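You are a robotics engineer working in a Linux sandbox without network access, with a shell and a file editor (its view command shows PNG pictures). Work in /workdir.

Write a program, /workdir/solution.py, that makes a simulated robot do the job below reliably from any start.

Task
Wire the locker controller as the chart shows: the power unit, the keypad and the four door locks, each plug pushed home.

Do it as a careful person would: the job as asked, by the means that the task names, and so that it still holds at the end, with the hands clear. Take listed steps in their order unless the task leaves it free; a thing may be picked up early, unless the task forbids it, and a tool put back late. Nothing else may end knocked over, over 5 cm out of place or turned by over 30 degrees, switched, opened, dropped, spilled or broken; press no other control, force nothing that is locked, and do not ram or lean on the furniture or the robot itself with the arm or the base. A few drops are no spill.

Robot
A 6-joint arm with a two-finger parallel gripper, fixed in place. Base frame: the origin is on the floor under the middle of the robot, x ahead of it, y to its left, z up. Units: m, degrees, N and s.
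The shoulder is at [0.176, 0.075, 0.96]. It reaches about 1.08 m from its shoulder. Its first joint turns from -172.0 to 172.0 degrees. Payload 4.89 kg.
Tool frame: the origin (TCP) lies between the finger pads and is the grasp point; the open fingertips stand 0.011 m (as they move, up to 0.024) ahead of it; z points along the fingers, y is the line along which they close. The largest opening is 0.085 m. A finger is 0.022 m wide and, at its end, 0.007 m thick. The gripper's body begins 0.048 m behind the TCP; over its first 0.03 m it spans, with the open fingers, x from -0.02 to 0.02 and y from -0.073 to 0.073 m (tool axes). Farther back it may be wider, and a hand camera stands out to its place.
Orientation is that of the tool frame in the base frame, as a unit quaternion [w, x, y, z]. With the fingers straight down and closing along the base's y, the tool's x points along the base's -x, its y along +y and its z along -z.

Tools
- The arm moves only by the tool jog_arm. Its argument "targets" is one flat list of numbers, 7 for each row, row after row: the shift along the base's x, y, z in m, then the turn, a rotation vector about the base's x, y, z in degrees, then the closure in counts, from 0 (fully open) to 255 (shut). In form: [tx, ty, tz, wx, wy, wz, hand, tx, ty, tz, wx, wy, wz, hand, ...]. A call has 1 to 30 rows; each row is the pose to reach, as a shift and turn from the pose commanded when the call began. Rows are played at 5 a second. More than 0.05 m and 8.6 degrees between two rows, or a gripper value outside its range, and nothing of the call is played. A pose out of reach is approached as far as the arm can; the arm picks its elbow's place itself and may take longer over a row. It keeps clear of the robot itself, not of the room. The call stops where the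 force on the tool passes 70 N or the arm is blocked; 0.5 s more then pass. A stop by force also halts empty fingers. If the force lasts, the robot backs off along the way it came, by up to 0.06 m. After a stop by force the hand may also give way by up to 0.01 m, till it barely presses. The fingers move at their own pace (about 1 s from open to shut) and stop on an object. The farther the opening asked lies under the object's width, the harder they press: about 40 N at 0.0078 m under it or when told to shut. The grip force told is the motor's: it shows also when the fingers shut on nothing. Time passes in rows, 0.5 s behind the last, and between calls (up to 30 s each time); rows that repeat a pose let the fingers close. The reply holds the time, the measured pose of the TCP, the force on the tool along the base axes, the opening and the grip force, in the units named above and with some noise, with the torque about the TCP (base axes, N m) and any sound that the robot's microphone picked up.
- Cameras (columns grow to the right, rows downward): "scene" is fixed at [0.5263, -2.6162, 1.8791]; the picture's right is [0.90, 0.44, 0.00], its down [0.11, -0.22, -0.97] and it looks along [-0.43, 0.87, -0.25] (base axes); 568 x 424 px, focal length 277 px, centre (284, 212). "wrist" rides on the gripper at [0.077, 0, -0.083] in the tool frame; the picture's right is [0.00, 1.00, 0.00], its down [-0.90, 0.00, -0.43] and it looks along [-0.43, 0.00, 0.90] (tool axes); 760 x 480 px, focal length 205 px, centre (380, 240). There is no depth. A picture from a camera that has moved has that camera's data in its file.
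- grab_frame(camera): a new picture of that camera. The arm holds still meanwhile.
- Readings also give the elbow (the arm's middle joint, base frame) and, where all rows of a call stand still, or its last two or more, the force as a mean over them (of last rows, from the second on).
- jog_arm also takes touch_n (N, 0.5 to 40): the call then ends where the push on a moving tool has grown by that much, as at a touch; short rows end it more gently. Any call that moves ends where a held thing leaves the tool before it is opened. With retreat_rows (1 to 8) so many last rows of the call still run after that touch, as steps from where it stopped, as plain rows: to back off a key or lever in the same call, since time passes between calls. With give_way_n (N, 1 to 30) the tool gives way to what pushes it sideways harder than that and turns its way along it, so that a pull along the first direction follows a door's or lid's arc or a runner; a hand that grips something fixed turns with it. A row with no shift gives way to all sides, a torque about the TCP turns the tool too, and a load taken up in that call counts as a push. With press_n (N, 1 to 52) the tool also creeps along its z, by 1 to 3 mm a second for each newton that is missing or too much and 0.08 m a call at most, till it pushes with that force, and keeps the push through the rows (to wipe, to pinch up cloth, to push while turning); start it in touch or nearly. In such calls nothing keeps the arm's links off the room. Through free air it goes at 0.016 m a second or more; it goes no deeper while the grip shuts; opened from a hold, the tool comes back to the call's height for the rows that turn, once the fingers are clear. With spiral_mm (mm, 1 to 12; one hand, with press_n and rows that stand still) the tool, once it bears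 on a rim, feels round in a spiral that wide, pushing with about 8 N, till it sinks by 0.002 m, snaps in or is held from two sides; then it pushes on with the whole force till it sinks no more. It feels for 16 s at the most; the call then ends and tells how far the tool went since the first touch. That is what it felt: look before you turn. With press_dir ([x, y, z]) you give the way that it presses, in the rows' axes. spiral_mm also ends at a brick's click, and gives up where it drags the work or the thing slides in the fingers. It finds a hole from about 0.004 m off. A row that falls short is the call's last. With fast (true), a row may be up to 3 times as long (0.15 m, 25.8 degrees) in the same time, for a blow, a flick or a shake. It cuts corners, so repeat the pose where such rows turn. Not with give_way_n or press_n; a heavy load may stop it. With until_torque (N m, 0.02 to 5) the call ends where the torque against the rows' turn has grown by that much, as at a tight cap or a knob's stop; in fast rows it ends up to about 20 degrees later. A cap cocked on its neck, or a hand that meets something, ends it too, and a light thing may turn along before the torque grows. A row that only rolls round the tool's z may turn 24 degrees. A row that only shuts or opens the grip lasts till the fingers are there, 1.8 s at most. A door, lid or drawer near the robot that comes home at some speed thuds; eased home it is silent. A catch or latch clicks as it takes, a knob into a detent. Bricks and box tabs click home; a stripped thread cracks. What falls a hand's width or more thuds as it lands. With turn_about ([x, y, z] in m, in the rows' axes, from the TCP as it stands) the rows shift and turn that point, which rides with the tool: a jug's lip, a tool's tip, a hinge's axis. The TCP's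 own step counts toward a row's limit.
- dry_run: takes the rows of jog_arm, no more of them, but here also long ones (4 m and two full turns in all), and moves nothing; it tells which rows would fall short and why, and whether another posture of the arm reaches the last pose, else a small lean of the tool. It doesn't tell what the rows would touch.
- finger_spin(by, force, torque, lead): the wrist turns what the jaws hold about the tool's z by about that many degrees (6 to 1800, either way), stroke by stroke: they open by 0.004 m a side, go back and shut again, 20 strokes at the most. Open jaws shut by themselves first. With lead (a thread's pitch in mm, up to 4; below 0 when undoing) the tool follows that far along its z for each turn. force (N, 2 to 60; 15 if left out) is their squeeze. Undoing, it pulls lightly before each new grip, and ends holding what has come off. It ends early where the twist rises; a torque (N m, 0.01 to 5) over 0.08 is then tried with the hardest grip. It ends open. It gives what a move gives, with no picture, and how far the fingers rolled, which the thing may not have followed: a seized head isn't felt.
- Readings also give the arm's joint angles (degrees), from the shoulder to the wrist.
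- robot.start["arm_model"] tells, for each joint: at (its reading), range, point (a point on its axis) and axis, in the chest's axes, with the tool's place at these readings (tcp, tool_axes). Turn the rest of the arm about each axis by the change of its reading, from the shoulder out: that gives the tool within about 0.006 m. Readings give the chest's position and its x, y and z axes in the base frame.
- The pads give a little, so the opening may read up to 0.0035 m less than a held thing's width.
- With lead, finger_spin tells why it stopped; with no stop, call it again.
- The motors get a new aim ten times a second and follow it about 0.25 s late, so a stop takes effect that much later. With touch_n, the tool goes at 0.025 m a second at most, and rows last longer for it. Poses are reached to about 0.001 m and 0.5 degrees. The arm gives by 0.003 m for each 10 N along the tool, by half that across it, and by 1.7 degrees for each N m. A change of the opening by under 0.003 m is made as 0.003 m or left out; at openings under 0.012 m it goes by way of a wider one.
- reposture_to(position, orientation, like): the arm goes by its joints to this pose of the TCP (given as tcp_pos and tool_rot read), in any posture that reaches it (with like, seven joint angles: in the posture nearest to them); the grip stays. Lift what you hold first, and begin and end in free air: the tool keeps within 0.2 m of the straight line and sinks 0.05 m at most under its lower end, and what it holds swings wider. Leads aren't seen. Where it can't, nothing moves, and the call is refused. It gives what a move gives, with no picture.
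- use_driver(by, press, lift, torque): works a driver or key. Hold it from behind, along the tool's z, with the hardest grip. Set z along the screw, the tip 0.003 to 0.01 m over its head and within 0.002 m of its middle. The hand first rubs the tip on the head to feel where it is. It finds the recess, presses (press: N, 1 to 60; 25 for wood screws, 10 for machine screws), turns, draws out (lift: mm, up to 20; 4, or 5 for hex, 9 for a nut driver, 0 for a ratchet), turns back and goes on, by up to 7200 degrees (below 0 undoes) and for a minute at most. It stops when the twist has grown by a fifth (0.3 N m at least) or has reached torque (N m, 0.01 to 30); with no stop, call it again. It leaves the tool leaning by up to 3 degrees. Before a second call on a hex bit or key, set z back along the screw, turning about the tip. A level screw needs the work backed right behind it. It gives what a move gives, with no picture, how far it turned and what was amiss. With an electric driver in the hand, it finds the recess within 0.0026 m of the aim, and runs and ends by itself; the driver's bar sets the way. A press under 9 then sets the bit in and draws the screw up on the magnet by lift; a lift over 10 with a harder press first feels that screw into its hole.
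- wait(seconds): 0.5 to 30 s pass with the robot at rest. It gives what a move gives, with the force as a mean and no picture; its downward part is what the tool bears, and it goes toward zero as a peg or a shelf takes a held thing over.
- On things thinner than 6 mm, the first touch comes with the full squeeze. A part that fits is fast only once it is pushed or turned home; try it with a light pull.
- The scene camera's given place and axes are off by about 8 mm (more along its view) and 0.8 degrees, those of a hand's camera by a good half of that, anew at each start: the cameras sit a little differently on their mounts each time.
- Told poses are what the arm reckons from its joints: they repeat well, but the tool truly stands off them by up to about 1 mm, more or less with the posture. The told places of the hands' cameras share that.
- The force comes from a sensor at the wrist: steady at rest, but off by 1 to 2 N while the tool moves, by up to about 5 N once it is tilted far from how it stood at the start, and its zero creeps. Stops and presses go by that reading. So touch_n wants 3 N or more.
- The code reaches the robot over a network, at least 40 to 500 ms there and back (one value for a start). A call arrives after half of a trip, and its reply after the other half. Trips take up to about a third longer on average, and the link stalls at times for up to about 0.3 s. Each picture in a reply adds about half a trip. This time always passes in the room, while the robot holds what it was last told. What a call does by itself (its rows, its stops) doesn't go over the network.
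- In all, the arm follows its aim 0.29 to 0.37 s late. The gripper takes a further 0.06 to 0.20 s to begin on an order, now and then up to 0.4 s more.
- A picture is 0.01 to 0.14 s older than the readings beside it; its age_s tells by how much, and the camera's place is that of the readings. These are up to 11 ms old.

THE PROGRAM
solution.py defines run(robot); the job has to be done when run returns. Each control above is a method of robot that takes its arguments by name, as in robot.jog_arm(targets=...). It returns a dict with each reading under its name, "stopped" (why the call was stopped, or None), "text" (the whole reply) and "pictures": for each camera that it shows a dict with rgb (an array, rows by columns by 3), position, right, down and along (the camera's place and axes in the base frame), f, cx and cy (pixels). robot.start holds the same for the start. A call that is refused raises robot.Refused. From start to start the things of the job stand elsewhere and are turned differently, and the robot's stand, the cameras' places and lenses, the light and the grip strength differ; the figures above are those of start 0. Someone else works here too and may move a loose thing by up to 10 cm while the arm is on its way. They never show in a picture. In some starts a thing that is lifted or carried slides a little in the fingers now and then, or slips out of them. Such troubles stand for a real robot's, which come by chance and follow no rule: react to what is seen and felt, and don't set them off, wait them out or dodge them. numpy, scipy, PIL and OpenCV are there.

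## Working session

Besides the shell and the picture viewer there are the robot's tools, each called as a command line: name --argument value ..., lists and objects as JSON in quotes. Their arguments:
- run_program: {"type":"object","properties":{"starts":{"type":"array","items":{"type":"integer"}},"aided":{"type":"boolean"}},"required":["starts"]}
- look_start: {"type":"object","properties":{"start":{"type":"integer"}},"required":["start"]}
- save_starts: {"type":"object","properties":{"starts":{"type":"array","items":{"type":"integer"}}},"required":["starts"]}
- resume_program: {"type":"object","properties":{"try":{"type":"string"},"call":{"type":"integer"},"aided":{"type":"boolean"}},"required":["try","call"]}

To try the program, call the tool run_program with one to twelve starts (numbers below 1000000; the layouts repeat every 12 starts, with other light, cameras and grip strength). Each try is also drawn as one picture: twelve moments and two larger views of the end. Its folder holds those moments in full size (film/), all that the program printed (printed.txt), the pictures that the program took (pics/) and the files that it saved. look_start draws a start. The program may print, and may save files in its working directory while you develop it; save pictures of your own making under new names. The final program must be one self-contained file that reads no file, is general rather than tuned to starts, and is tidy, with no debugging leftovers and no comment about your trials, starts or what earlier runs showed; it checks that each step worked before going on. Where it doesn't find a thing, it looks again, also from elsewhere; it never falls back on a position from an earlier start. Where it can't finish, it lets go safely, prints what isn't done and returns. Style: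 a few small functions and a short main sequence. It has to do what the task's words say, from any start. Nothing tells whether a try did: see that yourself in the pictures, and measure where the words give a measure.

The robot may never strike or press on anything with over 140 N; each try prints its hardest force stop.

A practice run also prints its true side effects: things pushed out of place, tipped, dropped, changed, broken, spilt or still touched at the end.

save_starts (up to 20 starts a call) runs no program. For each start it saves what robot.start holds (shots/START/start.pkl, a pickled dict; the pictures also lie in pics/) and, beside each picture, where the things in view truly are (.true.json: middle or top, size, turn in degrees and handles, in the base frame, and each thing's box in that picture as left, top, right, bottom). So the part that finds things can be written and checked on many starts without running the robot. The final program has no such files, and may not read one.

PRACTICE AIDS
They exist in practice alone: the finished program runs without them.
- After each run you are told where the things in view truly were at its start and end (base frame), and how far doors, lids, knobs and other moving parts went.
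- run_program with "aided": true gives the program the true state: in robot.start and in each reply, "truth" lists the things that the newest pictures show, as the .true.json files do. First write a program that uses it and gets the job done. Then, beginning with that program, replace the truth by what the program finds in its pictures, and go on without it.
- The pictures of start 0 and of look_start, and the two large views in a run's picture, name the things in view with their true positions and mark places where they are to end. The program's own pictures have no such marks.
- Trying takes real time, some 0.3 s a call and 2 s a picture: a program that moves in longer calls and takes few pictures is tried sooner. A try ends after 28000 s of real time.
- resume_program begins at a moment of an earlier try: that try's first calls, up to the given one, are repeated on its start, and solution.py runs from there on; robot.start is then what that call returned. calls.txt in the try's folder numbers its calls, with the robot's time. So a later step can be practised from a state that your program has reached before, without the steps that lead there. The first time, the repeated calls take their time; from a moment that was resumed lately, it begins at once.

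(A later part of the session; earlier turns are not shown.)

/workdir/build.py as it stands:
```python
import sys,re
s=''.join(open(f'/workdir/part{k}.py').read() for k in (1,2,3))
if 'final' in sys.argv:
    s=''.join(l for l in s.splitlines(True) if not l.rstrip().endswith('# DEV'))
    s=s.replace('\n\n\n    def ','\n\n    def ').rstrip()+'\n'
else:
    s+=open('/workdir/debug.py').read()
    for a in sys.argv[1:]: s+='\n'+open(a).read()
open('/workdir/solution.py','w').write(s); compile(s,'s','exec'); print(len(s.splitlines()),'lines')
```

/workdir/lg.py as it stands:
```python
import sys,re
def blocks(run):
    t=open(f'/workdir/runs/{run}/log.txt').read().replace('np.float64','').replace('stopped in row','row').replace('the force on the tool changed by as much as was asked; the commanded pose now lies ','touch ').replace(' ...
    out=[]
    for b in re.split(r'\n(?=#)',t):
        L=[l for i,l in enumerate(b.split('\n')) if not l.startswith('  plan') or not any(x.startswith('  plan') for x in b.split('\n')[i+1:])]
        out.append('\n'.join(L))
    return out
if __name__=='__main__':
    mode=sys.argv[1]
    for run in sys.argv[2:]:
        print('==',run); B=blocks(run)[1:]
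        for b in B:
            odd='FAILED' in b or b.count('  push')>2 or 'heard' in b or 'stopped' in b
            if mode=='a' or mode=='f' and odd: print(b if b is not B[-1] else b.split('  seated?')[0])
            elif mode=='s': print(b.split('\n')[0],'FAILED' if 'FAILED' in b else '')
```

```bash
cd /workdir && echo "MOST_FAILURES = 6" > x23.py && python3 build.py x23.py && cat part1.py part2.py
```

```text
1075 lines
"""Wires the locker controller as its chart shows.

Work is done in the bench frame: the origin is on the bench top under the middle of the
controller's front, x points into the sockets, y to the left, z up. Poses are 4x4 matrices.
A plug's frame sits in the middle of its body, with x toward its pin.
"""
import functools
import itertools
from collections import Counter, namedtuple

import cv2
import numpy as np
from numpy.linalg import inv, norm
from scipy import ndimage
from scipy.optimize import least_squares, linear_sum_assignment
from scipy.spatial.transform import Rotation

# The equipment, in m. Socket offsets only centre the search for each socket.
SOCKETS = {
    "power unit": (0.39, "round"), "lock 1": (0.275, "square"), "lock 2": (0.185, "square"),
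    "POWER": (0.10, "round"), "A": (0.06, "square"), "B": (0.02, "square"),
    "C": (-0.02, "square"), "D": (-0.06, "square"), "KEYS": (-0.10, "flat"),
    "lock 3": (-0.185, "square"), "lock 4": (-0.275, "square"), "keypad": (-0.39, "flat"),
}
MOUTH = {"round": (0.0062, 0.0062), "square": (0.0128, 0.0092), "flat": (0.0132, 0.0057)}
SOCKET_HEIGHT, DEVICE_HEIGHT = 0.032, 0.050
LID = (0.076, 0.246)


# ---------------------------------------------------------------- geometry

def pose(position=(0, 0, 0), yaw=0.0, pitch=0.0, roll=0.0):
    matrix = np.eye(4)
    matrix[:3, :3] = Rotation.from_euler("ZYX", [yaw, pitch, roll], degrees=True).as_matrix()
    matrix[:3, 3] = position
    return matrix


def hand(position, yaw=0.0, lean=0.0):
    """Fingers down and leaning forward along yaw, with the camera behind them."""
    return pose(position, yaw, 180 - lean)


def twist(vector):
    """The pose of a shift (m) followed by a rotation vector (rad)."""
    matrix = pose(vector[:3])
    matrix[:3, :3] = Rotation.from_rotvec(vector[3:6]).as_matrix()
    return matrix


def turned(matrix, point, yaw):
    """A pose, turned about the vertical through a point."""
    return pose(point, yaw) @ pose(-point) @ matrix


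def heading(vector):
    return np.degrees(np.arctan2(vector[1], vector[0]))


def apply(matrix, points):
    return np.asarray(points) @ matrix[:3, :3].T + matrix[:3, 3]


class View(namedtuple("View", "rgb camera f centre shares", defaults=[None])):
    """A picture with its camera's pose and, once tinted, each pixel's share of each lead's colour."""

    def moved(self, before=np.eye(4), after=np.eye(4)):
        return self._replace(camera=before @ self.camera @ after)

    def project(self, points):
        local = (points - self.camera[:3, 3]) @ self.camera[:3, :3]
        return self.centre + self.f * local[..., :2] / np.maximum(local[..., 2:], 1e-6)

    def rays(self, pixels):
        local = np.insert((pixels - self.centre) / self.f, 2, 1.0, axis=-1)
        return local / norm(local, axis=-1, keepdims=True) @ self.camera[:3, :3].T

    def sample(self, points, image=None):
        """What the picture shows at a grid of points."""
        pixels = self.project(points).clip(-9, 9999).astype(np.float32)
        image = self.rgb if image is None else image
        return cv2.remap(image.astype(np.float32), pixels[..., 0], pixels[..., 1], cv2.INTER_LINEAR)


def grid(xs, ys, zs):
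    """Points of a plane: one of the three arguments is a number."""
    return np.stack(np.meshgrid(xs, ys, zs, indexing="ij"), -1).squeeze()


def view_of(picture):
    camera = pose(picture["position"])
    camera[:3, :3] = Rotation.from_matrix(np.c_[picture["right"], picture["down"], picture["along"]]).as_matrix()
    return View(picture["rgb"], camera, picture["f"], np.array([picture["cx"], picture["cy"]]) - 0.5)


# ---------------------------------------------------------------- devices and chart

def green_mask(rgb):
    """The pixels that are green against the picture's own colour cast."""
    red, green, blue = np.moveaxis(np.log(cv2.GaussianBlur(rgb.astype(np.float32), (0, 0), 0.8) + 4), -1, 0)
    greenness = 2 * green - red - blue
    return ((greenness > np.median(greenness) + 0.5) & (green > red + 0.14)).astype(np.uint8)


def outlines(mask, gap):
    """The outlines of a mask's patches, joined across gaps of this many rows and columns."""
    joined = cv2.morphologyEx(mask, cv2.MORPH_CLOSE, np.ones(gap))
    return cv2.findContours(joined, cv2.RETR_EXTERNAL, cv2.CHAIN_APPROX_NONE)[0]


def find_controller(view):
    """The bench frame as the controller's green lid gives it, or None. The lid's size tells its depth."""
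    step, eye = 0.002, view.camera[:3, 3]
    points = grid(np.arange(-0.6, 1.3, step), np.arange(-1.3, 1.3, step), 0.8)
    green = (view.sample(points, green_mask(view.rgb)) > 0.5).astype(np.uint8)
    found = []
    for contour in outlines(green, (5, 5)) + outlines(green, (15, 15)):
        corners = points[0, 0] + step * np.c_[cv2.boxPoints(cv2.minAreaRect(contour))[:, ::-1], np.zeros(4)]
        short, long = sorted(np.diff(corners[:3], axis=0), key=norm)
        scale = LID[1] / max(norm(long), step)
        misfit = abs(scale * norm(short) - LID[0])
        middle = eye + scale * (corners.mean(0) - eye)
        faces_robot = abs(short @ middle) > 0.6 * norm(short) * norm(middle[:2])
        if 0.8 < scale < 1.25 and misfit < 0.015 and faces_robot:
            inward = short / norm(short) * np.sign(short @ middle)
            front = middle - inward * (LID[0] / 2 + 0.003) - (0, 0, DEVICE_HEIGHT)
            found.append((misfit, pose(front, heading(inward))))
    return min(found, key=lambda item: item[0])[1] if found else None


def socket_template(kind, dark_face, step):
    y, z = np.meshgrid(np.arange(-0.011, 0.0111, step), np.arange(-0.008, 0.0081, step), indexing="ij")
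    width, height = MOUTH[kind]
    outside = np.hypot(y, z) - width / 2 if kind == "round" else np.maximum(abs(y) - width / 2, abs(z) - height / 2)
    shade = np.where(outside < 0, 0.0, np.where(outside < 0.001, 1.0, 0.07 if dark_face else 0.85))
    return ndimage.gaussian_filter(shade, 0.0005 / step).astype(np.float32)


def spot_socket(view, name, guess, reach):
    """The pixel of a socket's middle, looked for within reach of guess, or None."""
    step = 0.00025
    ray = guess - view.camera[:3, 3]
    pixel = view.project(guess)
    if norm(ray) > 0.27 or ray[0] < 0.5 * norm(ray) or not (
            40 < pixel[0] < 720 and 25 < pixel[1] < 232 + 0.3 * max(abs(pixel[0] - 380) - 50, 0)):
        return None
    kind = SOCKETS[name][1]
    template = socket_template(kind, name.isupper() or name == "keypad", step)
    ys, zs = (guess[k] + np.arange(-reach - half, reach + half, step) for k, half in ((1, 0.011), (2, 0.008)))
    face = cv2.GaussianBlur(view.sample(grid(guess[0], ys, zs)).mean(-1), (0, 0), 1.0)
    score = cv2.matchTemplate(face, template, cv2.TM_CCOEFF_NORMED)
    peak = np.unravel_index(score.argmax(), score.shape)
    if score[peak] < 0.6 or min(peak) < 2 or min(np.subtract(score.shape, peak)) < 3:
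        return None
    row, column = np.add(ndimage.center_of_mass(np.maximum(score - 0.85 * score[peak], 0)),
                         np.subtract(template.shape, 1) / 2)
    return view.project(np.array([guess[0], ys[0] + row * step, zs[0] + column * step]))


def adjust(views, sockets, mount, reach):
    """Refines the sockets' places together with the way the camera sits on its mount."""
    sightings = []
    for index, view in enumerate(views):
        for number, name in enumerate(SOCKETS):
            pixel = spot_socket(view.moved(after=twist(mount)), name, sockets[number], reach)
            if pixel is not None:
                sightings.append((index, number, *pixel))
    sightings = np.array(sightings).reshape(-1, 4)
    which_view, which_socket = sightings[:, :2].astype(int).T

    def errors(unknowns):
        places = unknowns[6:].reshape(-1, 3)
        pixels = np.array([view.moved(after=twist(unknowns[:6])).project(places) for view in views])
        return np.r_[(pixels[which_view, which_socket] - sightings[:, 2:]).ravel(),
                     20 * unknowns[:6], 2 * (places - sockets).ravel()]

    fit = least_squares(errors, np.r_[mount, sockets.ravel()], loss="soft_l1", f_scale=0.3, x_scale=0.001)
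    misses = norm(fit.fun[:2 * len(sightings)].reshape(-1, 2), axis=1)
    support = np.bincount(which_socket[misses < 1.0], minlength=len(SOCKETS))
    return fit.x[6:].reshape(-1, 3), fit.x[:6], support


def row_frame(sockets):
    """The bench frame that a row of sockets gives."""
    slope, offset = np.polyfit(sockets[:, 1], sockets[:, 0], 1)
    middle = sockets[[name.isupper() for name in SOCKETS]].mean(0)
    return pose([offset + slope * middle[1], middle[1], sockets[:, 2].mean() - SOCKET_HEIGHT],
                -np.degrees(np.arctan(slope)))


GLYPHS = {"A": ".###. .###. ##.## ##.## ##### ##### ##.##", "B": "####. ##.## ##.## ####. ##.## ##.## #####",
          "C": ".###. ##.## ##.## ##... ##.## ##.## .###.", "D": "####. ##.## ##.## ##.## ##.## ##.## ####."}


def letter_on(view, hull):
    """The white letter on one of the chart's green tags, upright and scaled to 10 x 14."""
    corners = cv2.approxPolyN(hull, 4).reshape(4, 2).astype(np.float32)
    offsets = corners - corners.mean(0)
    corners = corners[np.argsort(np.arctan2(offsets[:, 1], offsets[:, 0]))]
    warp = cv2.getPerspectiveTransform(corners, np.float32([[240, 90], [0, 90], [0, 0], [240, 0]]))
    tag = cv2.warpPerspective(view.rgb[..., 0].astype(np.float32), warp, (240, 90), flags=cv2.INTER_CUBIC)[7:-7, 70:-70]
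    rows, columns = np.nonzero(tag > (np.median(tag) + np.percentile(tag, 97)) / 2)
    letter = tag[rows.min():rows.max() + 1, columns.min():columns.max() + 1]
    return cv2.resize(letter, (10, 14), interpolation=cv2.INTER_AREA)


def letter_tags(view):
    """The outlines of the chart's green tags that bear a single letter, from top to bottom."""
    green = green_mask(view.rgb)
    tags = []
    for contour in outlines(green, (1, 25)):
        hull = cv2.convexHull(contour)
        left, top, width, height = cv2.boundingRect(hull)
        band = green[top + height // 3:top + 2 * height // 3, left:left + width]
        if 500 < cv2.contourArea(hull) < 12000 and 1.4 < width / height < 4.5 and 0.6 < band.min(0).mean() < 0.93:
            tags.append((top + height / 2, hull))
    return [hull for _, hull in sorted(tags, key=lambda tag: -tag[0])]


def read_chart(view):
    """The letters beside LOCK 1 to LOCK 4, or None."""
    tags = letter_tags(view)
    if len(tags) != 4:
        return None
    glyphs = [np.kron([[c == "#" for c in row] for row in rows.split()], np.ones((2, 2))) for rows in GLYPHS.values()]
    glyphs = np.array([ndimage.gaussian_filter(glyph, 1.0, mode="constant").ravel() for glyph in glyphs])
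    letters = np.array([letter_on(view, tag).ravel() for tag in tags])
    likeness = np.corrcoef(letters - letters.mean(0), glyphs - glyphs.mean(0))[:4, 4:]
    rows, columns = linear_sum_assignment(-likeness)
    log("likeness", likeness[rows, columns].round(2), np.sort(likeness, 1)[:, -2].round(2))  # DEV
    return [list(GLYPHS)[k] for k in columns] if likeness[rows, columns].min() > 0.2 else None


# ---------------------------------------------------------------- plugs

# Each lead's look against the bench top: log red/green, log blue/green, half the log brightness.
TINTS = {"black": (0.145, -0.09, -0.38), "white": (0.16, -0.16, 0.22), "red": (1.08, -0.21, -0.16),
         "yellow": (0.36, -1.27, -0.02), "green": (-0.51, -0.54, -0.18), "blue": (-0.21, 0.40, -0.09)}
COLOURED = ("red", "yellow", "green", "blue")
PINS = {"round": (0.009, 0.005, 0.005), "square": (0.012, 0.0113, 0.0078), "flat": (0.008, 0.011, 0.0045)}
BODY = np.array([0.028, 0.016, 0.015])
TAIL = -0.026

Plug = namedtuple("Plug", "colour pose score")


def pin_of(colour):
    return PINS[{"black": "round", "white": "flat"}.get(colour, "square")]


def box(size, middle=(0, 0, 0)):
    return np.array(list(itertools.product((-0.5, 0.5), repeat=3))) * size + middle


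def ring(x, radius):
    return [(x, radius * np.cos(angle), radius * np.sin(angle)) for angle in np.arange(8) * np.pi / 4]


RELIEF = ring(-BODY[0] / 2, 0.005) + ring(TAIL, 0.0023)
STUB = ring(TAIL, 0.0023) + ring(TAIL - 0.012, 0.0023)


def tinted(view):
    """The view with its colour shares, judged against the bench top around each pixel."""
    logs = np.log(cv2.GaussianBlur(view.rgb.astype(np.float32), (0, 0), 0.6) + 8)
    tints = logs @ np.float32([[1, 0, 1 / 6], [-1, -1, 1 / 6], [0, 1, 1 / 6]])
    coarse = cv2.resize(tints, None, fx=0.125, fy=0.125, interpolation=cv2.INTER_AREA)
    rays = view.rays(grid(np.arange(4, tints.shape[0], 8), np.arange(4, tints.shape[1], 8), 0)[..., 1::-1])
    hits = view.camera[:3, 3] + rays * view.camera[2, 3] / np.maximum(-rays[..., 2:], 1e-6)
    bench = (hits[..., 0] > -0.29) & (hits[..., 0] < -0.01) & (abs(hits[..., 1]) < 0.6)
    bench[30:] = False
    usual = np.median(coarse[bench] if bench.any() else coarse.reshape(-1, 3), axis=0)
    bare = (bench & (norm(coarse - usual, axis=-1) < 0.12)).astype(np.float32)[..., None]
    local = (ndimage.gaussian_filter(coarse * bare, (5, 5, 0)) + 0.02 * usual) / (
        ndimage.gaussian_filter(bare, (5, 5, 0)) + 0.02)
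    tints -= cv2.resize(local, tints.shape[1::-1])
    return view._replace(shares={colour: share(tints, colour) for colour in TINTS})


def share(tints, colour):
    """How much of a pixel has this colour, from 0 to 1. Black is told from shadow mainly by its hue."""
    weights = np.float32([1, 1, 0.5 if colour == "black" else 1])
    tints, axis = tints * weights, np.float32(TINTS[colour]) * weights
    along = tints @ axis / (axis @ axis)
    across = norm(tints - along[..., None] * axis, axis=-1) / norm(axis)
    return np.clip((along - 0.3) / 0.4, 0, 1) * np.clip(3.5 - 5 * across / np.maximum(along, 0.8), 0, 1)


def foreign(view, colour, among=TINTS):
    """How much of each pixel belongs to other leads."""
    return np.minimum(sum(view.shares[other] for other in among if other != colour), 1)


def cover(view, points, pixels, rim=0.0):
    """How much of each pixel a convex body covers, from 0 to 1. rim rounds it out, in m."""
    corners = view.project(points)
    corners = corners[cv2.convexHull(corners.astype(np.float32), returnPoints=False).ravel()]
    edges = np.roll(corners, -1, axis=0) - corners
    normals = edges[:, ::-1] * (1, -1) / (norm(edges, axis=1, keepdims=True) + 1e-9)
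    outside = (np.tensordot(normals, pixels, (1, 2)) - (corners * normals).sum(1)[:, None, None]).max(0)
    scale = view.f / max((points[0] - view.camera[:3, 3]) @ view.camera[:3, 2], 0.01)
    return 0.5 - 0.5 * np.tanh((outside - rim * scale) / 0.6)


def drawing(view, colour, plug_pose, pixels):
    """One layer for each part of a plug that has a shade of its own."""
    def part(points, rim=0.0):
        return cover(view, apply(plug_pose, points), pixels, rim)

    length, width, height = pin_of(colour)
    toward = np.sign(apply(inv(plug_pose), view.camera[:3, 3])[0])
    pin = [part(box((length, width, height), ((BODY[0] + length) / 2, 0, 0))),
           part(box((length - 0.001, width, 0), ((BODY[0] + length - 0.001) / 2, 0, height / 2)))]
    body = [part(box(BODY - 0.002), 0.0008), part(box((0, 0.015, 0.014), (toward * 0.0137, 0, 0))),
            part(box((0.0262, 0.0147, 0), (0, 0, 0.007)))]
    relief = [part(RELIEF)]
    near, far = (pin, relief) if toward > 0 else (relief, pin)
    return np.dstack([layer * (1 - body[0]) for layer in far] + [layer * (1 - near[0]) for layer in body] + near)


def detail(image, blur):
    """The image without its grain and its soft shadows."""
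    image = image.astype(np.float64)
    return cv2.GaussianBlur(image, (0, 0), blur) - cv2.GaussianBlur(image, (0, 0), 2 * blur + 1.2)


def patch(view, colour, plug_pose, blur, half_width, pin=True):
    """The pixels round a plug, which of them count, and their detail."""
    ahead = pin_of(colour)[0] if pin else -0.011
    region = apply(plug_pose, box((0.044 + ahead, 2 * half_width, 0.019), (ahead / 2, 0, 0)))
    corners, size = view.project(region), view.rgb.shape[1::-1]
    left, top = np.clip(corners.min(0) - 4, 0, np.subtract(size, 9)).astype(int)
    right, bottom = np.clip(corners.max(0) + 5, (left + 9, top + 9), size).astype(int)
    pixels = np.dstack(np.meshgrid(np.arange(left, right), np.arange(top, bottom))).astype(float)
    cord = cover(view, apply(plug_pose, ring(TAIL + 0.002, 0.004) + ring(TAIL - 0.02, 0.009)), pixels)
    metal = cover(view, apply(plug_pose, box((0.016, 0.014, 0.01), (0.021, 0, 0))), pixels)
    others = foreign(view, colour, COLOURED)[top:bottom, left:right]
    others += (colour != "white") * view.shares["white"][top:bottom, left:right] * (1 - metal)
    keep = (cover(view, region, pixels) > 0.5) & (cord < 0.5) & ~ndimage.binary_dilation(others > 0.5, iterations=3)
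    return pixels, keep, detail(view.rgb[top:bottom, left:right], blur)[keep]


def fit_plug(views, colour, guess, spread, blurs=(0.8,), half_width=0.012, pin=True):
    """Fits a plug's drawing to pictures. spread: how far off the guess may be (x, y, z, roll, pitch, yaw)."""
    spread = np.array(spread)
    free, change = np.flatnonzero(spread), np.zeros(6)

    def misfits(values):
        change[free] = values
        errors = []
        for view, (pixels, keep, seen) in zip(views, patches):
            drawn = detail(drawing(view, colour, guess @ twist(change), pixels), blur)[keep]
            shades = np.linalg.solve(drawn.T @ drawn + 0.01 * np.eye(6), drawn.T @ seen)
            errors.append((drawn @ shades - seen).ravel() / (seen.std() + 1e-6))
        return np.concatenate(errors + [1.5 * values / spread[free]])

    for blur in blurs:
        patches = [patch(view, colour, guess @ twist(change), blur, half_width, pin) for view in views]
        if min(len(seen) for _, _, seen in patches) < 60:
            return Plug(colour, guess, 0.0)
        fit = least_squares(misfits, change[free], x_scale=spread[free], loss="soft_l1", max_nfev=10, ftol=1e-3)
        errors = misfits(fit.x)[:-len(free)]
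    return Plug(colour, guess @ twist(change), 1 - np.mean(errors ** 2))


def on_top(view, plug_pose, shares):
    """The mean of a colour's shares over a plug's top."""
    top = grid(np.arange(-0.011, 0.0111, 0.002), np.arange(-0.006, 0.0061, 0.002), 0.0065)
    return view.sample(apply(plug_pose, top), shares).mean()


def outline_matches(view, colour, spot):
    """For each turn, the flat-lying plug near spot that best fills its colour's patch. Other leads may hide parts."""
    middle = np.array([*spot, BODY[2] / 2])
    scale = view.f / ((middle - view.camera[:3, 3]) @ view.camera[:3, 2])
    half, slack = int(0.048 * scale), int(0.018 * scale)
    span = np.arange(-half - slack, half + slack + 1)
    pixels = (view.project(middle) + np.dstack(np.meshgrid(span, span))).astype(np.float32)
    own, hidden = (cv2.remap(image, pixels, None, cv2.INTER_LINEAR)
                   for image in (view.shares[colour], foreign(view, colour)))
    for yaw in range(0, 360, 8):
        parts = [cover(view, apply(pose(middle, yaw), points), pixels[slack:-slack, slack:-slack])
                 for points in (box(BODY), RELIEF, STUB)]
        inside = np.max(parts, axis=0).astype(np.float32)
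        rim = cv2.dilate(inside, None, iterations=max(round(0.004 * scale), 2)) - cv2.dilate(inside, None)
        scores = (cv2.matchTemplate(own - 0.6 * (1 - own) * (1 - hidden), inside / inside.sum(), cv2.TM_CCORR)
                  - cv2.matchTemplate(own, rim / rim.sum(), cv2.TM_CCORR))
        _, score, _, peak = cv2.minMaxLoc(scores)
        ray = view.rays(view.project(middle) + peak - slack)
        yield Plug(colour, pose(view.camera[:3, 3] + ray * (middle[2] - view.camera[2, 3]) / ray[2], yaw), score)


def lying_plug(view, colour, spot):
    """The plug of this colour that lies on the bench at about this spot."""
    matches = sorted(outline_matches(view, colour, spot), key=lambda match: -match.score)
    reverse = next(match for match in matches if match.pose[:3, 0] @ matches[0].pose[:3, 0] < -0.8)
    plugs = []
    for match in (matches[0], reverse):
        plug = fit_plug([view], colour, match.pose, (0.004, 0.002, 0, 0, 0, 0.1), (1.6, 0.8))
        plugs.append(plug._replace(score=match.score * (0.5 + plug.score)))
    return max(plugs, key=lambda plug: plug.score)


def in_sight(view, points):
    """Whether points show in the picture, clear of the fingers."""
    column, row = np.moveaxis(view.project(points), -1, 0)
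    return (column > 12) & (column < 748) & (row > 10) & (row < 236 + 0.4 * np.maximum(abs(column - 380) - 50, 0))


def find_plugs(view, colour, middle, radius):
    """The loose plugs of one colour within radius of middle."""
    step = 0.002
    span = np.arange(-radius, radius, step)
    points = grid(middle[0] + span, middle[1] + span, 0.010)
    seen = view.sample(points, view.shares[colour]) * (in_sight(view, points) & (abs(points[..., 0] + 0.148) < 0.14))
    blobs = ndimage.gaussian_filter(seen, 0.005 / step) - ndimage.gaussian_filter(seen, 0.018 / step)
    peaks = np.argwhere((blobs == ndimage.maximum_filter(blobs, 11)) & (blobs > 0.26))
    peaks = sorted(peaks, key=lambda peak: -blobs[tuple(peak)])[:4]
    plugs = [lying_plug(view, colour, points[tuple(peak)][:2]) for peak in peaks]
    return [plug for plug in plugs if plug.score > 0.26 and plug.pose[0, 3] + 0.018 * abs(plug.pose[0, 0]) < 0]


def resting(plug):
    """The plug set flat on the bench, or on one edge of its body, unless it clearly lies higher."""
    pitch = -np.degrees(np.arcsin(plug.pose[2, 0]))
    if plug.pose[2, 3] > BODY[2] / 2 + 0.0025:
        return plug
    pitch = 0 if -4 < pitch < 1.5 else pitch
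    height = BODY[2] / 2 + BODY[0] / 2 * abs(np.sin(np.radians(pitch)))
    return plug._replace(pose=pose((*plug.pose[:2, 3], height), heading(plug.pose[:, 0]), pitch))


def room_on_bench(view, colour, middle):
    """Points on the open bench round middle, how far each is from other leads, and whether it shows this lead."""
    step = 0.002
    points = grid(np.arange(-0.26, -0.05, step), middle[1] + np.arange(-0.2, 0.2, step), 0.003)
    busy = (view.sample(points, foreign(view, colour)) > 0.5) | ~in_sight(view, points)
    room = step * ndimage.distance_transform_edt(np.pad(~busy, 1))[1:-1, 1:-1]
    pieces = ndimage.label(view.sample(points, view.shares[colour]) > 0.7, np.ones((3, 3)))[0]
    lengths = step * np.array([0] + [max(pieces[extent].shape) for extent in ndimage.find_objects(pieces)])
    return points.reshape(-1, 3), room.ravel(), lengths[pieces].ravel() > 0.019


def free_cord(view, colour, place):
    """A pose along the lead's cord, a little way from place and with room for the fingers, or None."""
    points, room, on_cord = room_on_bench(view, colour, place)
    away = norm(points - place, axis=1)
    merit = np.where(on_cord & (away > 0.045) & (room > 0), np.minimum(room, 0.024) - 0.1 * abs(away - 0.07), -1)
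    stretch = points[on_cord & (norm(points - points[merit.argmax()], axis=1) < 0.012)]
    if merit.max() == -1 or len(stretch) < 8:
        return None
    along = np.linalg.svd(stretch - stretch.mean(0))[2][0]
    return pose(stretch.mean(0), heading(along if along[0] > 0 else -along))
```

run_program --starts '[518410,310,73102,408,300,518400]' --aided true

```text
start 518410: the program ran to its end; ended at 994 s after 437 calls; force stops 0; side effects: none; picture: runs/071_start518410/film.png
truly, at the start (base frame, m): black lead middle [0.549, 0.37, 0.743]; black plug middle [0.42, 0.503, 0.747], turned 44.0 degrees; black plug middle [0.677, 0.235, 0.747], turned -136.0 degrees; white lead middle [0.842, -0.005, 0.743]; white plug middle [0.722, 0.135, 0.747], turned 40.0 degrees; white plug middle [0.962, -0.147, 0.747], turned -140.0 degrees; red lead middle [0.492, 0.305, 0.743]; red plug middle [0.359, 0.438, 0.747], turned 45.0 degrees; red plug middle [0.623, 0.172, 0.747], turned -135.0 degrees; yellow lead middle [0.401, 0.214, 0.743]; yellow plug middle [0.528, 0.077, 0.747], turned -137.0 degrees; green lead middle [0.908, -0.089, 0.745]; green plug middle [0.736, -0.008, 0.747], turned 57.0 degrees; green plug middle [1.051, -0.211, 0.747], turned -123.0 degrees; blue lead middle [0.816, -0.072, 0.743]; blue plug middle [0.707, 0.08, 0.747], turned 35.0 degrees
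truly, at the end (base frame, m): white lead middle [0.892, -0.021, 0.759]; white plug middle [0.831, 0.124, 0.772], turned -44.0 degrees; white plug middle [1.036, -0.081, 0.772], turned -45.0 degrees; red lead middle [0.661, 0.183, 0.755]; red plug middle [0.804, 0.154, 0.772], turned -45.0 degrees; yellow lead middle [0.602, 0.244, 0.759]; yellow plug middle [0.748, 0.21, 0.772], turned -45.0 degrees; green lead middle [0.815, 0.036, 0.754]; green plug middle [0.776, 0.182, 0.772], turned -45.0 degrees; green plug middle [0.956, 0.001, 0.772], turned -45.0 degrees; blue lead middle [0.749, 0.094, 0.756]; blue plug middle [0.72, 0.238, 0.772], turned -44.0 degrees; blue plug middle [0.893, 0.065, 0.772], turned -45.0 degrees
failures 0
All twelve plugs are home.

start 310: the program ran to its end; ended at 1028 s after 405 calls; force stops 0; side effects: none; picture: runs/071_start310/film.png
truly, at the start (base frame, m): black lead middle [0.549, 0.37, 0.743]; black plug middle [0.677, 0.235, 0.747], turned -136.0 degrees; white lead middle [0.842, -0.005, 0.743]; white plug middle [0.722, 0.135, 0.747], turned 40.0 degrees; white plug middle [0.962, -0.147, 0.747], turned -140.0 degrees; red lead middle [0.492, 0.305, 0.743]; red plug middle [0.623, 0.172, 0.747], turned -135.0 degrees; yellow lead middle [0.401, 0.214, 0.743]; yellow plug middle [0.528, 0.077, 0.747], turned -137.0 degrees; green lead middle [0.908, -0.089, 0.745]; green plug middle [0.736, -0.008, 0.747], turned 57.0 degrees; green plug middle [1.051, -0.211, 0.747], turned -123.0 degrees; blue lead middle [0.816, -0.072, 0.743]; blue plug middle [0.707, 0.08, 0.747], turned 35.0 degrees; blue plug middle [0.924, -0.226, 0.747], turned -145.0 degrees
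truly, at the end (base frame, m): black plug middle [0.69, 0.266, 0.772], turned -45.0 degrees; white lead middle [0.891, -0.021, 0.759]; white plug middle [0.831, 0.124, 0.772], turned -44.0 degrees; white plug middle [1.036, -0.081, 0.772], turned -46.0 degrees; red lead middle [0.603, 0.245, 0.756]; red plug middle [0.748, 0.21, 0.772], turned -45.0 degrees; yellow lead middle [0.66, 0.182, 0.759]; yellow plug middle [0.804, 0.154, 0.772], turned -45.0 degrees; green lead middle [0.812, 0.036, 0.754]; green plug middle [0.776, 0.182, 0.772], turned -45.0 degrees; green plug middle [0.956, 0.002, 0.772], turned -45.0 degrees; blue lead middle [0.748, 0.094, 0.756]; blue plug middle [0.72, 0.238, 0.772], turned -45.0 degrees; blue plug middle [0.893, 0.065, 0.772], turned -45.0 degrees
failures 0
All twelve plugs are home.

start 73102: the program ran to its end; ended at 842 s after 411 calls; force stops 0; side effects: none; picture: runs/071_start73102/film.png
truly, at the start (base frame, m): black lead middle [0.549, 0.37, 0.743]; black plug middle [0.42, 0.503, 0.747], turned 44.0 degrees; black plug middle [0.677, 0.235, 0.747], turned -136.0 degrees; white lead middle [0.842, -0.005, 0.743]; white plug middle [0.722, 0.135, 0.747], turned 40.0 degrees; red lead middle [0.492, 0.305, 0.743]; red plug middle [0.359, 0.438, 0.747], turned 45.0 degrees; red plug middle [0.623, 0.172, 0.747], turned -135.0 degrees; yellow lead middle [0.401, 0.214, 0.743]; yellow plug middle [0.271, 0.35, 0.747], turned 43.0 degrees; yellow plug middle [0.528, 0.077, 0.747], turned -137.0 degrees; blue plug middle [0.707, 0.08, 0.747], turned 35.0 degrees; blue plug middle [0.924, -0.226, 0.747], turned -145.0 degrees
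truly, at the end (base frame, m): white lead middle [0.892, -0.021, 0.758]; white plug middle [0.831, 0.124, 0.772], turned -44.0 degrees; white plug middle [1.036, -0.081, 0.772], turned -46.0 degrees; red lead middle [0.603, 0.245, 0.756]; red plug middle [0.748, 0.21, 0.772], turned -45.0 degrees; yellow lead middle [0.66, 0.182, 0.759]; yellow plug middle [0.804, 0.154, 0.772], turned -45.0 degrees; green lead middle [0.827, 0.045, 0.754]; green plug middle [0.776, 0.182, 0.772], turned -45.0 degrees; green plug middle [0.957, 0.002, 0.772], turned -45.0 degrees; blue lead middle [0.748, 0.094, 0.756]; blue plug middle [0.72, 0.238, 0.772], turned -45.0 degrees; blue plug middle [0.893, 0.065, 0.772], turned -45.0 degrees
failures 0
All twelve plugs are home.

start 408: the program ran to its end; ended at 865 s after 431 calls; force stops 0; side effects: none; picture: runs/071_start408/film.png
truly, at the start (base frame, m): black lead middle [0.532, 0.328, 0.743]; black plug middle [0.657, 0.19, 0.747], turned -137.0 degrees; white lead middle [0.9, -0.049, 0.743]; red lead middle [0.49, 0.295, 0.743]; red plug middle [0.624, 0.164, 0.747], turned -137.0 degrees; yellow lead middle [0.639, 0.191, 0.743]; yellow plug middle [0.483, 0.295, 0.747], turned 56.0 degrees; green lead middle [0.755, -0.088, 0.745]; green plug middle [0.641, 0.061, 0.747], turned 34.0 degrees; green plug middle [0.852, -0.249, 0.747], turned -146.0 degrees; blue lead middle [0.85, -0.154, 0.743]; blue plug middle [0.704, -0.036, 0.747], turned 51.0 degrees; blue plug middle [0.994, -0.273, 0.747], turned -129.0 degrees
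truly, at the end (base frame, m): black lead middle [0.584, 0.291, 0.762]; black plug middle [0.725, 0.23, 0.772], turned -46.0 degrees; white lead middle [0.926, -0.057, 0.76]; white plug middle [0.867, 0.089, 0.772], turned -45.0 degrees; white plug middle [1.071, -0.116, 0.772], turned -46.0 degrees; red lead middle [0.636, 0.21, 0.759]; red plug middle [0.783, 0.175, 0.772], turned -45.0 degrees; yellow lead middle [0.695, 0.148, 0.756]; yellow plug middle [0.84, 0.118, 0.772], turned -45.0 degrees; green lead middle [0.784, 0.058, 0.759]; green plug middle [0.755, 0.203, 0.772], turned -45.0 degrees; green plug middle [0.928, 0.03, 0.772], turned -45.0 degrees; blue lead middle [0.846, 0.001, 0.76]; blue plug middle [0.812, 0.146, 0.772], turned -45.0 degrees; blue plug middle [0.992, -0.034, 0.772], turned -46.0 degrees; wiring chart middle [1.027, 0.341, 0.873], turned -36.0 degrees
failures 1
All twelve plugs are home.

start 300: the program ran to its end; ended at 928 s after 433 calls; force stops 0; side effects: none; picture: runs/071_start300/film.png
truly, at the start (base frame, m): black lead middle [0.532, 0.328, 0.743]; black plug middle [0.406, 0.464, 0.747], turned 43.0 degrees; black plug middle [0.657, 0.19, 0.747], turned -137.0 degrees; white plug middle [1.052, -0.156, 0.747], turned -125.0 degrees; red lead middle [0.49, 0.295, 0.743]; red plug middle [0.368, 0.438, 0.747], turned 43.0 degrees; red plug middle [0.624, 0.164, 0.747], turned -137.0 degrees; yellow lead middle [0.639, 0.191, 0.743]; yellow plug middle [0.483, 0.295, 0.747], turned 56.0 degrees; yellow plug middle [0.794, 0.085, 0.747], turned -124.0 degrees; green lead middle [0.755, -0.088, 0.745]; blue plug middle [0.704, -0.036, 0.747], turned 51.0 degrees
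truly, at the end (base frame, m): black lead middle [0.584, 0.291, 0.762]; black plug middle [0.725, 0.23, 0.772], turned -46.0 degrees; white lead middle [0.926, -0.057, 0.76]; white plug middle [0.867, 0.088, 0.772], turned -44.0 degrees; white plug middle [1.071, -0.116, 0.772], turned -46.0 degrees; red lead middle [0.636, 0.21, 0.759]; red plug middle [0.783, 0.175, 0.772], turned -45.0 degrees; yellow lead middle [0.695, 0.148, 0.755]; yellow plug middle [0.84, 0.118, 0.772], turned -45.0 degrees; green lead middle [0.784, 0.058, 0.758]; green plug middle [0.755, 0.203, 0.772], turned -45.0 degrees; green plug middle [0.928, 0.03, 0.772], turned -45.0 degrees; blue lead middle [0.846, 0.001, 0.759]; blue plug middle [0.812, 0.146, 0.772], turned -45.0 degrees; blue plug middle [0.992, -0.034, 0.772], turned -45.0 degrees; wiring chart middle [1.027, 0.341, 0.873], turned -36.0 degrees
failures 1
All twelve plugs are home.

start 518400: the program ran to its end; ended at 877 s after 450 calls; force stops 1, the hardest at 71 N; side effects: none; picture: runs/071_start518400/film.png
truly, at the start (base frame, m): black lead middle [0.532, 0.328, 0.743]; black plug middle [0.406, 0.464, 0.747], turned 43.0 degrees; black plug middle [0.657, 0.19, 0.747], turned -137.0 degrees; white lead middle [0.9, -0.049, 0.743]; white plug middle [0.747, 0.056, 0.747], turned 55.0 degrees; red lead middle [0.49, 0.295, 0.743]; red plug middle [0.368, 0.438, 0.747], turned 43.0 degrees; red plug middle [0.624, 0.164, 0.747], turned -137.0 degrees; yellow lead middle [0.639, 0.191, 0.743]; yellow plug middle [0.483, 0.295, 0.747], turned 56.0 degrees; yellow plug middle [0.794, 0.085, 0.747], turned -124.0 degrees; green lead middle [0.755, -0.088, 0.745]; green plug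 middle [0.641, 0.061, 0.747], turned 34.0 degrees; green plug middle [0.852, -0.249, 0.747], turned -146.0 degrees
truly, at the end (base frame, m): black lead middle [0.584, 0.292, 0.762]; black plug middle [0.725, 0.23, 0.772], turned -46.0 degrees; white lead middle [0.924, -0.057, 0.76]; white plug middle [0.867, 0.088, 0.772], turned -45.0 degrees; white plug middle [1.07, -0.116, 0.772], turned -49.0 degrees; red lead middle [0.636, 0.21, 0.758]; red plug middle [0.783, 0.175, 0.772], turned -45.0 degrees; yellow lead middle [0.695, 0.148, 0.756]; yellow plug middle [0.84, 0.118, 0.772], turned -46.0 degrees; green lead middle [0.784, 0.058, 0.759]; green plug middle [0.755, 0.203, 0.772], turned -45.0 degrees; green plug middle [0.928, 0.03, 0.772], turned -45.0 degrees; blue lead middle [0.845, 0.001, 0.76]; blue plug middle [0.812, 0.147, 0.772], turned -45.0 degrees; blue plug middle [0.992, -0.034, 0.772], turned -46.0 degrees; wiring chart middle [1.027, 0.341, 0.873], turned -36.0 degrees
failures 1
All twelve plugs are home.
```

```bash
cd /workdir; for s in 518410 310 73102 408 300 518400; do echo == $s; grep -A9 "reversed" runs/071_start$s/log.txt | cut -c1-200; done; python3 lg.py f 071_start408 071_start300 071_start518400 | cut -c1-240
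```

```text
== 518410
  reversed -25 136
  take [-0.1 -0.2 0.4 y-0.4 p-0.1 r0.1]
  width 0.0158 [-2.3  0.4  0.1]
  lifted 0.0158
  standoff 0 0.0158 truth [0.3 0.3 -1.1 y0 t90] [  0.569 135.041]
  push [-1.7 -0.0 -0.1 y-0.0 p0.2 r0.0] [ 4.7 -0.3 -1.2]  22
  push [0.4 0.1 -0.1 y0.1 p0.9 r-0.0] [-4.3  1.8  3.4]  snap 40
  push [0.6 0.1 -0.4 y-0.0 p1.1 r0.0] [-4.6  1.6  1.1]  snap 40
  seated? [0.9 -0.4 0.0 y-0.1 p0.0 r0.0] 0.62 1.0 truth [0.2 -0.0 -1.0 y0 t91]
  seated? [0.8 -0.7 0.0 y0.7 p0.0 r0.0] 0.74 1.0 truth [-0.5 -0.9 -1.0 y1 t90]
== 310
  reversed -19 136
  take [-0.2 -0.2 0.2 y-0.1 p-0.1 r-0.2]
  width 0.016 [ 0.7 -0.1  1.4]
  lifted 0.016
  standoff 0 0.016 truth [0.3 0.1 0.3 y0 t90] [  0.57  135.321]
  push [0.0 -0.2 -0.3 y-0.1 p0.4 r0.0] [ 0.7  1.4 -0.5]  snap 22
  push [0.3 -0.3 -0.7 y-0.0 p0.6 r0.1] [-0.1  0.8 -1.6]  32
  seated? [0.6 -0.4 0.0 y0.3 p0.0 r0.0] 0.57 1.0 truth [0.4 0.1 0.1 y0 t90]
# D yellow(-272,40,-88d s0.96) call 357 of 1
  plan [ 0. 10.  0.]
== 73102
  reversed -33 136
  take [0.3 -0.1 -0.6 y-0.2 p-0.2 r-0.0]
  width 0.0161 [ 0.4  0.2 -0.6]
  lifted 0.0161
  standoff 0 0.0161 truth [1.5 1.5 -0.1 y0 t90] [  0.571 135.247]
  push [0.0 0.2 -0.2 y-0.2 p0.8 r-0.0] [-1.5 -0.1 -0.2]  snap 22
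  push [0.4 0.1 -0.6 y-0.2 p0.8 r-0.0] [-2.2 -2.8 -1.4]  32
  seated? [0.1 -0.6 0.0 y0.1 p0.0 r0.0] 0.51 1.0 truth [1.3 1.2 0.2 y0 t90]
# D yellow(-270,39,-87d s0.97) call 361 of 1
  plan [ 0. 10.  0.]
== 408
  reversed 5 138
  take [-0.1 0.2 -0.4 y0.1 p0.4 r0.1]
  width 0.016 [ 0.1 -0.8  1.5]
  lifted 0.016
  standoff 0 0.016 truth [0.4 0.2 0.4 y0 t90] [  0.553 137.254]
  push [0.5 -0.1 -0.3 y-0.4 p0.6 r0.1] [-1.7  0.1 -0.4]  snap 22
  push [0.7 -0.2 -0.3 y-0.2 p0.9 r-0.0] [-5.  -0.9 -0.7]  32
  seated? [0.7 -0.5 0.0 y0.3 p0.0 r0.0] 0.65 1.0 truth [1.1 0.2 0.4 y0 t90]
# lock 3 green(-179,-251,-109d s1.02) call 383 of 1
  plan [ 0. 10.  0.]
== 300
  reversed 8 138
  take [0.0 -0.1 0.3 y-0.2 p0.2 r0.1]
  width 0.0159 [-0.1  0.4 -0.5]
  lifted 0.0159
  standoff 0 0.0159 truth [0.3 0.2 -0.0 y0 t90] [  0.554 137.081]
  push [0.7 -0.6 -0.4 y-0.2 p0.6 r0.2] [-0.1  0.6 -0.1]  snap 22
  push [0.9 -0.6 -0.7 y-0.1 p0.7 r0.0] [-3.5  1.5  0.6]  32
  seated? [0.5 -0.2 0.0 y0.4 p0.0 r0.0] 0.64 1.0 truth [0.8 -0.3 0.4 y0 t90]
# lock 3 green(-179,-251,-109d s0.96) call 383 of 1
  plan [ 0. 10.  0.]
== 518400
  reversed 8 138
  take [0.1 0.0 0.0 y0.4 p0.1 r-0.2]
  width 0.016 [-1.1 -0.9  1.8]
  lifted 0.016
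  standoff 0 0.016 truth [-0.9 0.3 -0.9 y1 t90] [  0.553 136.947]
  push [0.4 -0.3 -0.1 y-0.2 p0.6 r-0.4] [-1.7 -1.  -0.1]  snap 22
  push [0.9 -0.3 -0.5 y-0.2 p0.8 r0.2] [-1.1 -0.6 -0.4]  32
  seated? [0.5 -0.4 0.0 y0.4 p0.0 r0.0] 0.65 1.0 truth [0.4 0.1 -0.5 y0 t90]
# lock 3 green(-181,-251,-110d s1.02) call 400 of 1
  plan [ 0. 10.  0.]
== 071_start408
# lock 2 yellow(-139,315,101d s0.95) call 97 of 10
  look ['yellow(-139,315,101d s0.96)'] ['yellow(-139,315,101d s0.97)']
  both yellow(-139,315,101d s0.81) [-139.0 314.9 0.0 y100.9] 0.0 truth [1.0 -0.6 -0.1 y0 t90]
  plan [ 0. 10.  0.]
  take [-0.1 -0.4 -0.3 y-0.1 p0.3 r0.0]
  width 0.016 [-0.1 -0.8 -0.5]
  lifted 0.016
  standoff 0 0.016 truth [1.3 0.4 0.1 y0 t91] [  0.497 -34.113]
  push [-1.6 -0.3 -0.6 y-0.1 p0.8 r0.4] [ 3.3  0.6 -1.6]  22
  push [1.0 -0.3 -0.8 y-0.1 p2.2 r0.4] [-2.6 -0.4  2.5]  snap 40
  push [2.9 -0.4 -1.5 y-0.0 p4.3 r0.5] [-1.9 -0.6  1.9]  snap 40
  seated? [0.7 -0.7 0.0 y0.1] 0.89 1.0 truth [1.7 0.3 0.4 y0 t90]
# KEYS white(-126,-84,81d s1.06) call 154 of 8
  look ['white(-126,-84,81d s1.11)'] ['white(-126,-84,81d s1.09)']
  both white(-126,-84,81d s0.91) [-125.8 -84.0 0.0 y81.4] 0.0 truth [1.1 -0.5 -0.1 y-0 t90]
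  plan [ 0. 10.  0.]
  take [0.4 -0.1 0.1 y0.1 p0.3 r-0.4]
  width 0.016 [-0.4 -1.  -0.5]
  lifted 0.016
  standoff 0 0.016 truth [1.6 0.2 0.2 y0 t90] [  0.653 -51.739]
  push [-3.9 0.0 -0.6 y-0.1 p0.1 r0.3] [ 0.1 -0.6 -0.9]  22
  push [0.6 0.1 -0.5 y0.0 p1.7 r0.5] [-1.3  0.2  1.4]  snap 40
  push [1.1 -0.1 -1.0 y0.0 p3.6 r1.0] [-4.3 -1.2  2.3]  snap 40
  seated? [0.5 -0.2 0.0 y0.0] 0.91 1.0 truth [1.8 0.4 0.4 y0 t90]
# B red(-133,125,-92d s0.80) call 184 of 7
  look ['red(-133,127,-93d s0.76)'] ['red(-133,126,-91d s0.86)']
  both red(-133,126,-91d s0.73) [-132.6 125.8 0.0 y-91.5] 0.2 truth [-0.9 1.0 -0.1 y-1 t90]
  plan [ 0. 10.  0.]
  drag red [-129.9 195.4 3.0 y78.9] call 191
  take [0.3 -0.2 0.2 y-0.2 p0.0 r-0.0]
  width 0.0032 [-0.8 -0.1  0.5]
  FAILED
# lock 4 blue(-180,-445,-84d s0.94) call 289 of 4
  look ['blue(-180,-444,-84d s0.90)'] ['blue(-180,-444,-85d s0.88)']
  both blue(-180,-445,-85d s0.75) [-179.7 -445.2 0.0 y-84.6] 0.0 truth [-1.1 1.1 -0.1 y1 t90]
  plan [ 0.1 16.   0. ]
  take [0.1 0.2 -0.4 y-0.3 p0.2 r-0.5]
  width 0.016 [-0.4  0.1  1.8]
  lifted 0.016
  standoff 0 0.016 truth [1.0 0.3 0.9 y-0 t90] [  0.763 -60.7  ]
  push [-3.7 -0.2 -0.4 y0.3 p0.6 r0.4] [-1.1  0.1 -0.3]  22
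  push [0.5 -0.1 -0.3 y0.3 p1.7 r0.8] [-4.   0.6  1.9]  snap 40
  push [2.2 -0.1 -0.7 y0.3 p3.3 r1.5] [ 0.9 -0.8  0.5]  snap 40
  seated? [-0.2 -0.2 0.0 y-0.5] 0.68 1.0 truth [1.4 -0.0 0.4 y0 t90]
== 071_start300
# keypad white(-55,-404,-80d s0.94) call 47 of 12
  look ['white(-55,-404,-80d s0.91)'] ['white(-55,-405,-80d s0.60)']
  both white(-55,-404,-80d s0.84) [-55.5 -404.2 0.0 y-80.0] 0.0 truth [0.7 0.7 -0.1 y0 t90]
  plan [ 4.5 46.   0. ]
  take [0.0 0.4 0.2 y-0.1 p-0.1 r0.1]
  width 0.0159 [ 0.2 -0.6  4.3]
  lifted 0.0159
  standoff -1 0.0159 truth [1.1 0.6 0.8 y0 t90] [  0.794 -67.883]
  push [-3.7 -1.3 0.0 y-1.2 p0.7 r-0.7] [-0.5 -2.1 -0.3]  22
  push [1.3 -1.8 -0.4 y-0.9 p0.9 r-0.8] [-2.1  0.7  0.1]  snap 40
  push [1.4 -1.7 -0.6 y-0.8 p1.0 r-0.8] [-3.3  0.3  0.5]  snap 40
  seated? [0.8 -1.2 0.0 y0.7] 0.79 1.0 truth [2.1 -1.1 0.4 y0 t90]
# B red(-133,126,-92d s0.79) call 192 of 7
  look ['red(-133,127,-93d s0.76)'] ['red(-132,126,-91d s0.84)']
  both red(-132,126,-91d s0.69) [-132.3 126.2 0.0 y-91.5] 0.17 truth [0.1 0.3 -0.1 y-0 t90]
  plan [ 0. 10.  0.]
  drag red [-130.0 196.7 3.0 y79.3] call 199
  take [-0.1 -0.3 -0.3 y-0.3 p0.0 r-0.0]
  width 0.0027 [ 0.4  0.1 -0.3]
  FAILED
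# lock 4 blue(-180,-444,-84d s0.91) call 298 of 4
  look ['blue(-179,-444,-85d s0.84)'] ['blue(-179,-444,-85d s0.86)']
  both blue(-179,-445,-85d s0.71) [-178.9 -444.8 0.0 y-84.6] 0.0 truth [-0.1 0.3 -0.1 y1 t90]
  plan [ 0.1 16.   0. ]
  take [-0.0 -0.2 -0.3 y-0.1 p-0.2 r0.1]
  width 0.0159 [ 1.1 -1.   1.6]
  lifted 0.0159
  standoff 0 0.0159 truth [1.3 0.1 -0.0 y-0 t90] [  0.76  -60.556]
  push [-2.2 -0.6 -0.3 y0.1 p0.6 r-0.4] [ 3.9 -2.  -0.7]  22
  push [0.8 -0.5 -0.3 y0.1 p1.1 r0.3] [-1.  -1.1 -0.9]  snap 40
  push [1.6 -0.4 -0.4 y0.0 p2.1 r0.3] [ 0.6 -0.1  1.7]  snap 40
  seated? [0.3 -0.2 0.0 y-0.6] 0.68 1.0 truth [1.4 -0.4 0.4 y0 t90]
== 071_start518400
# keypad white(-56,-405,-79d s0.94) call 45 of 12
  look ['white(-56,-405,-80d s0.96)'] ['white(-57,-405,-80d s0.65)']
  both white(-56,-405,-80d s0.85) [-56.5 -404.5 0.0 y-80.1] 0.0 truth [-0.1 0.6 -1.0 y0 t90]
  plan [ 5.1 46.   0. ]
  take [0.7 -0.6 0.5 y0.1 p-0.4 r0.3]
  width 0.016 [ 2.2  2.9 -2.7]
  lifted 0.016
  standoff -2 0.016 truth [-0.1 0.2 -0.2 y-0 t90] [  0.793 -66.918]
  push [-8.0 0.8 -0.2 y-1.8 p0.7 r-1.6] [-2.   0.1 -0.4]  22
  push [-6.3 -0.2 -0.2 y-1.7 p0.5 r-1.8] [-1.8 -1.2 -0.6]  22
  push [-8.7 0.6 -0.2 y-2.0 p0.6 r-2.1] [-2.3  0.9  0.1]  22
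  push [-7.4 0.4 -0.7 y-1.8 p0.6 r-1.8] [-1.4  0.8 -0.6]  22
  push [-8.4 0.0 -0.9 y-1.8 p0.2 r-1.8] [-2.1  0.3 -0.9]  22
  push [-4.1 -1.5 0.9 y-2.5 p0.3 r-1.8] [-1.6 -1.2  1.6]  22
   stopped: row 16: the force on the tool passed its limit at 71 N (the readings are from after the s [-5.4  2.8  1.1] {'touch_n': 40} call 84
  push [3.9 -1.9 1.0 y-1.5 p1.2 r-1.3] [-5.4  2.8  1.1]  snap 40
  push [4.0 -2.0 1.2 y-0.8 p1.9 r-0.6] [-4.2  1.9  1.4]  snap 40
  seated? [0.7 -0.6 0.0 y2.0] 0.86 1.0 truth [-0.4 1.0 0.5 y0 t87]
# B red(-133,127,-92d s0.83) call 209 of 7
  look ['red(-133,126,-92d s0.82)'] ['red(-133,127,-91d s0.88)']
  both red(-133,126,-91d s0.73) [-133.0 126.4 0.0 y-91.4] 0.15 truth [-1.0 -0.0 -1.0 y-1 t90]
  plan [ 0. 10.  0.]
  drag red [-129.5 196.3 3.0 y79.1] call 216
  take [0.3 0.2 -0.3 y0.1 p-0.1 r-0.1]
  width 0.0024 [-0.1 -0.3  0.6]
  FAILED
# lock 3 green(-181,-251,-110d s1.02) call 400 of 1
  look ['green(-181,-251,-110d s0.97)'] ['green(-181,-250,-109d s0.91)']
  both green(-181,-251,-110d s0.83) [-180.9 -251.4 0.0 y-109.5] 0.0 truth [-1.0 -0.1 -1.0 y-0 t90]
  plan [ 0. 10.  0.]
  take [0.0 0.4 0.1 y0.0 p0.0 r0.1]
  width 0.016 [ 0.7  0.  -0.4]
  lifted 0.016
  standoff 0 0.016 truth [-0.9 -0.2 -0.6 y0 t90] [  0.71 -55.47]
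  push [-3.1 0.0 -0.4 y-0.3 p0.2 r0.1] [-0.4 -0.6 -1. ]  22
  push [3.5 0.2 -0.6 y-0.1 p1.7 r0.6] [ 1.1 -1.2  0.5]  snap 40
  push [4.6 0.0 -1.3 y-0.1 p3.6 r1.3] [-2.3  1.1  2.9]  snap 40
```

```bash
cd /workdir && cp part3.py part3_v12.py && python3 build.py final && cp solution.py solution_072.py && awk 'length>120' solution.py | wc -l; grep -n "log(\|DEV\|Recorder\|truth\|open(" solution.py; python3 -m pyflakes solution.py 2>&1 | head
```

```text
1004 lines
0
26:SOCKET_HEIGHT, DEVICE_HEIGHT = 0.032, 0.050
100:    red, green, blue = np.moveaxis(np.log(cv2.GaussianBlur(rgb.astype(np.float32), (0, 0), 0.8) + 4), -1, 0)
126:            front = middle - inward * (LID[0] / 2 + 0.003) - (0, 0, DEVICE_HEIGHT)
264:    logs = np.log(cv2.GaussianBlur(view.rgb.astype(np.float32), (0, 0), 0.6) + 8)
664:    return np.min([z + 0.0015, np.maximum(-x, z - DEVICE_HEIGHT), *plugs])
python3.13: No module named pyflakes
```

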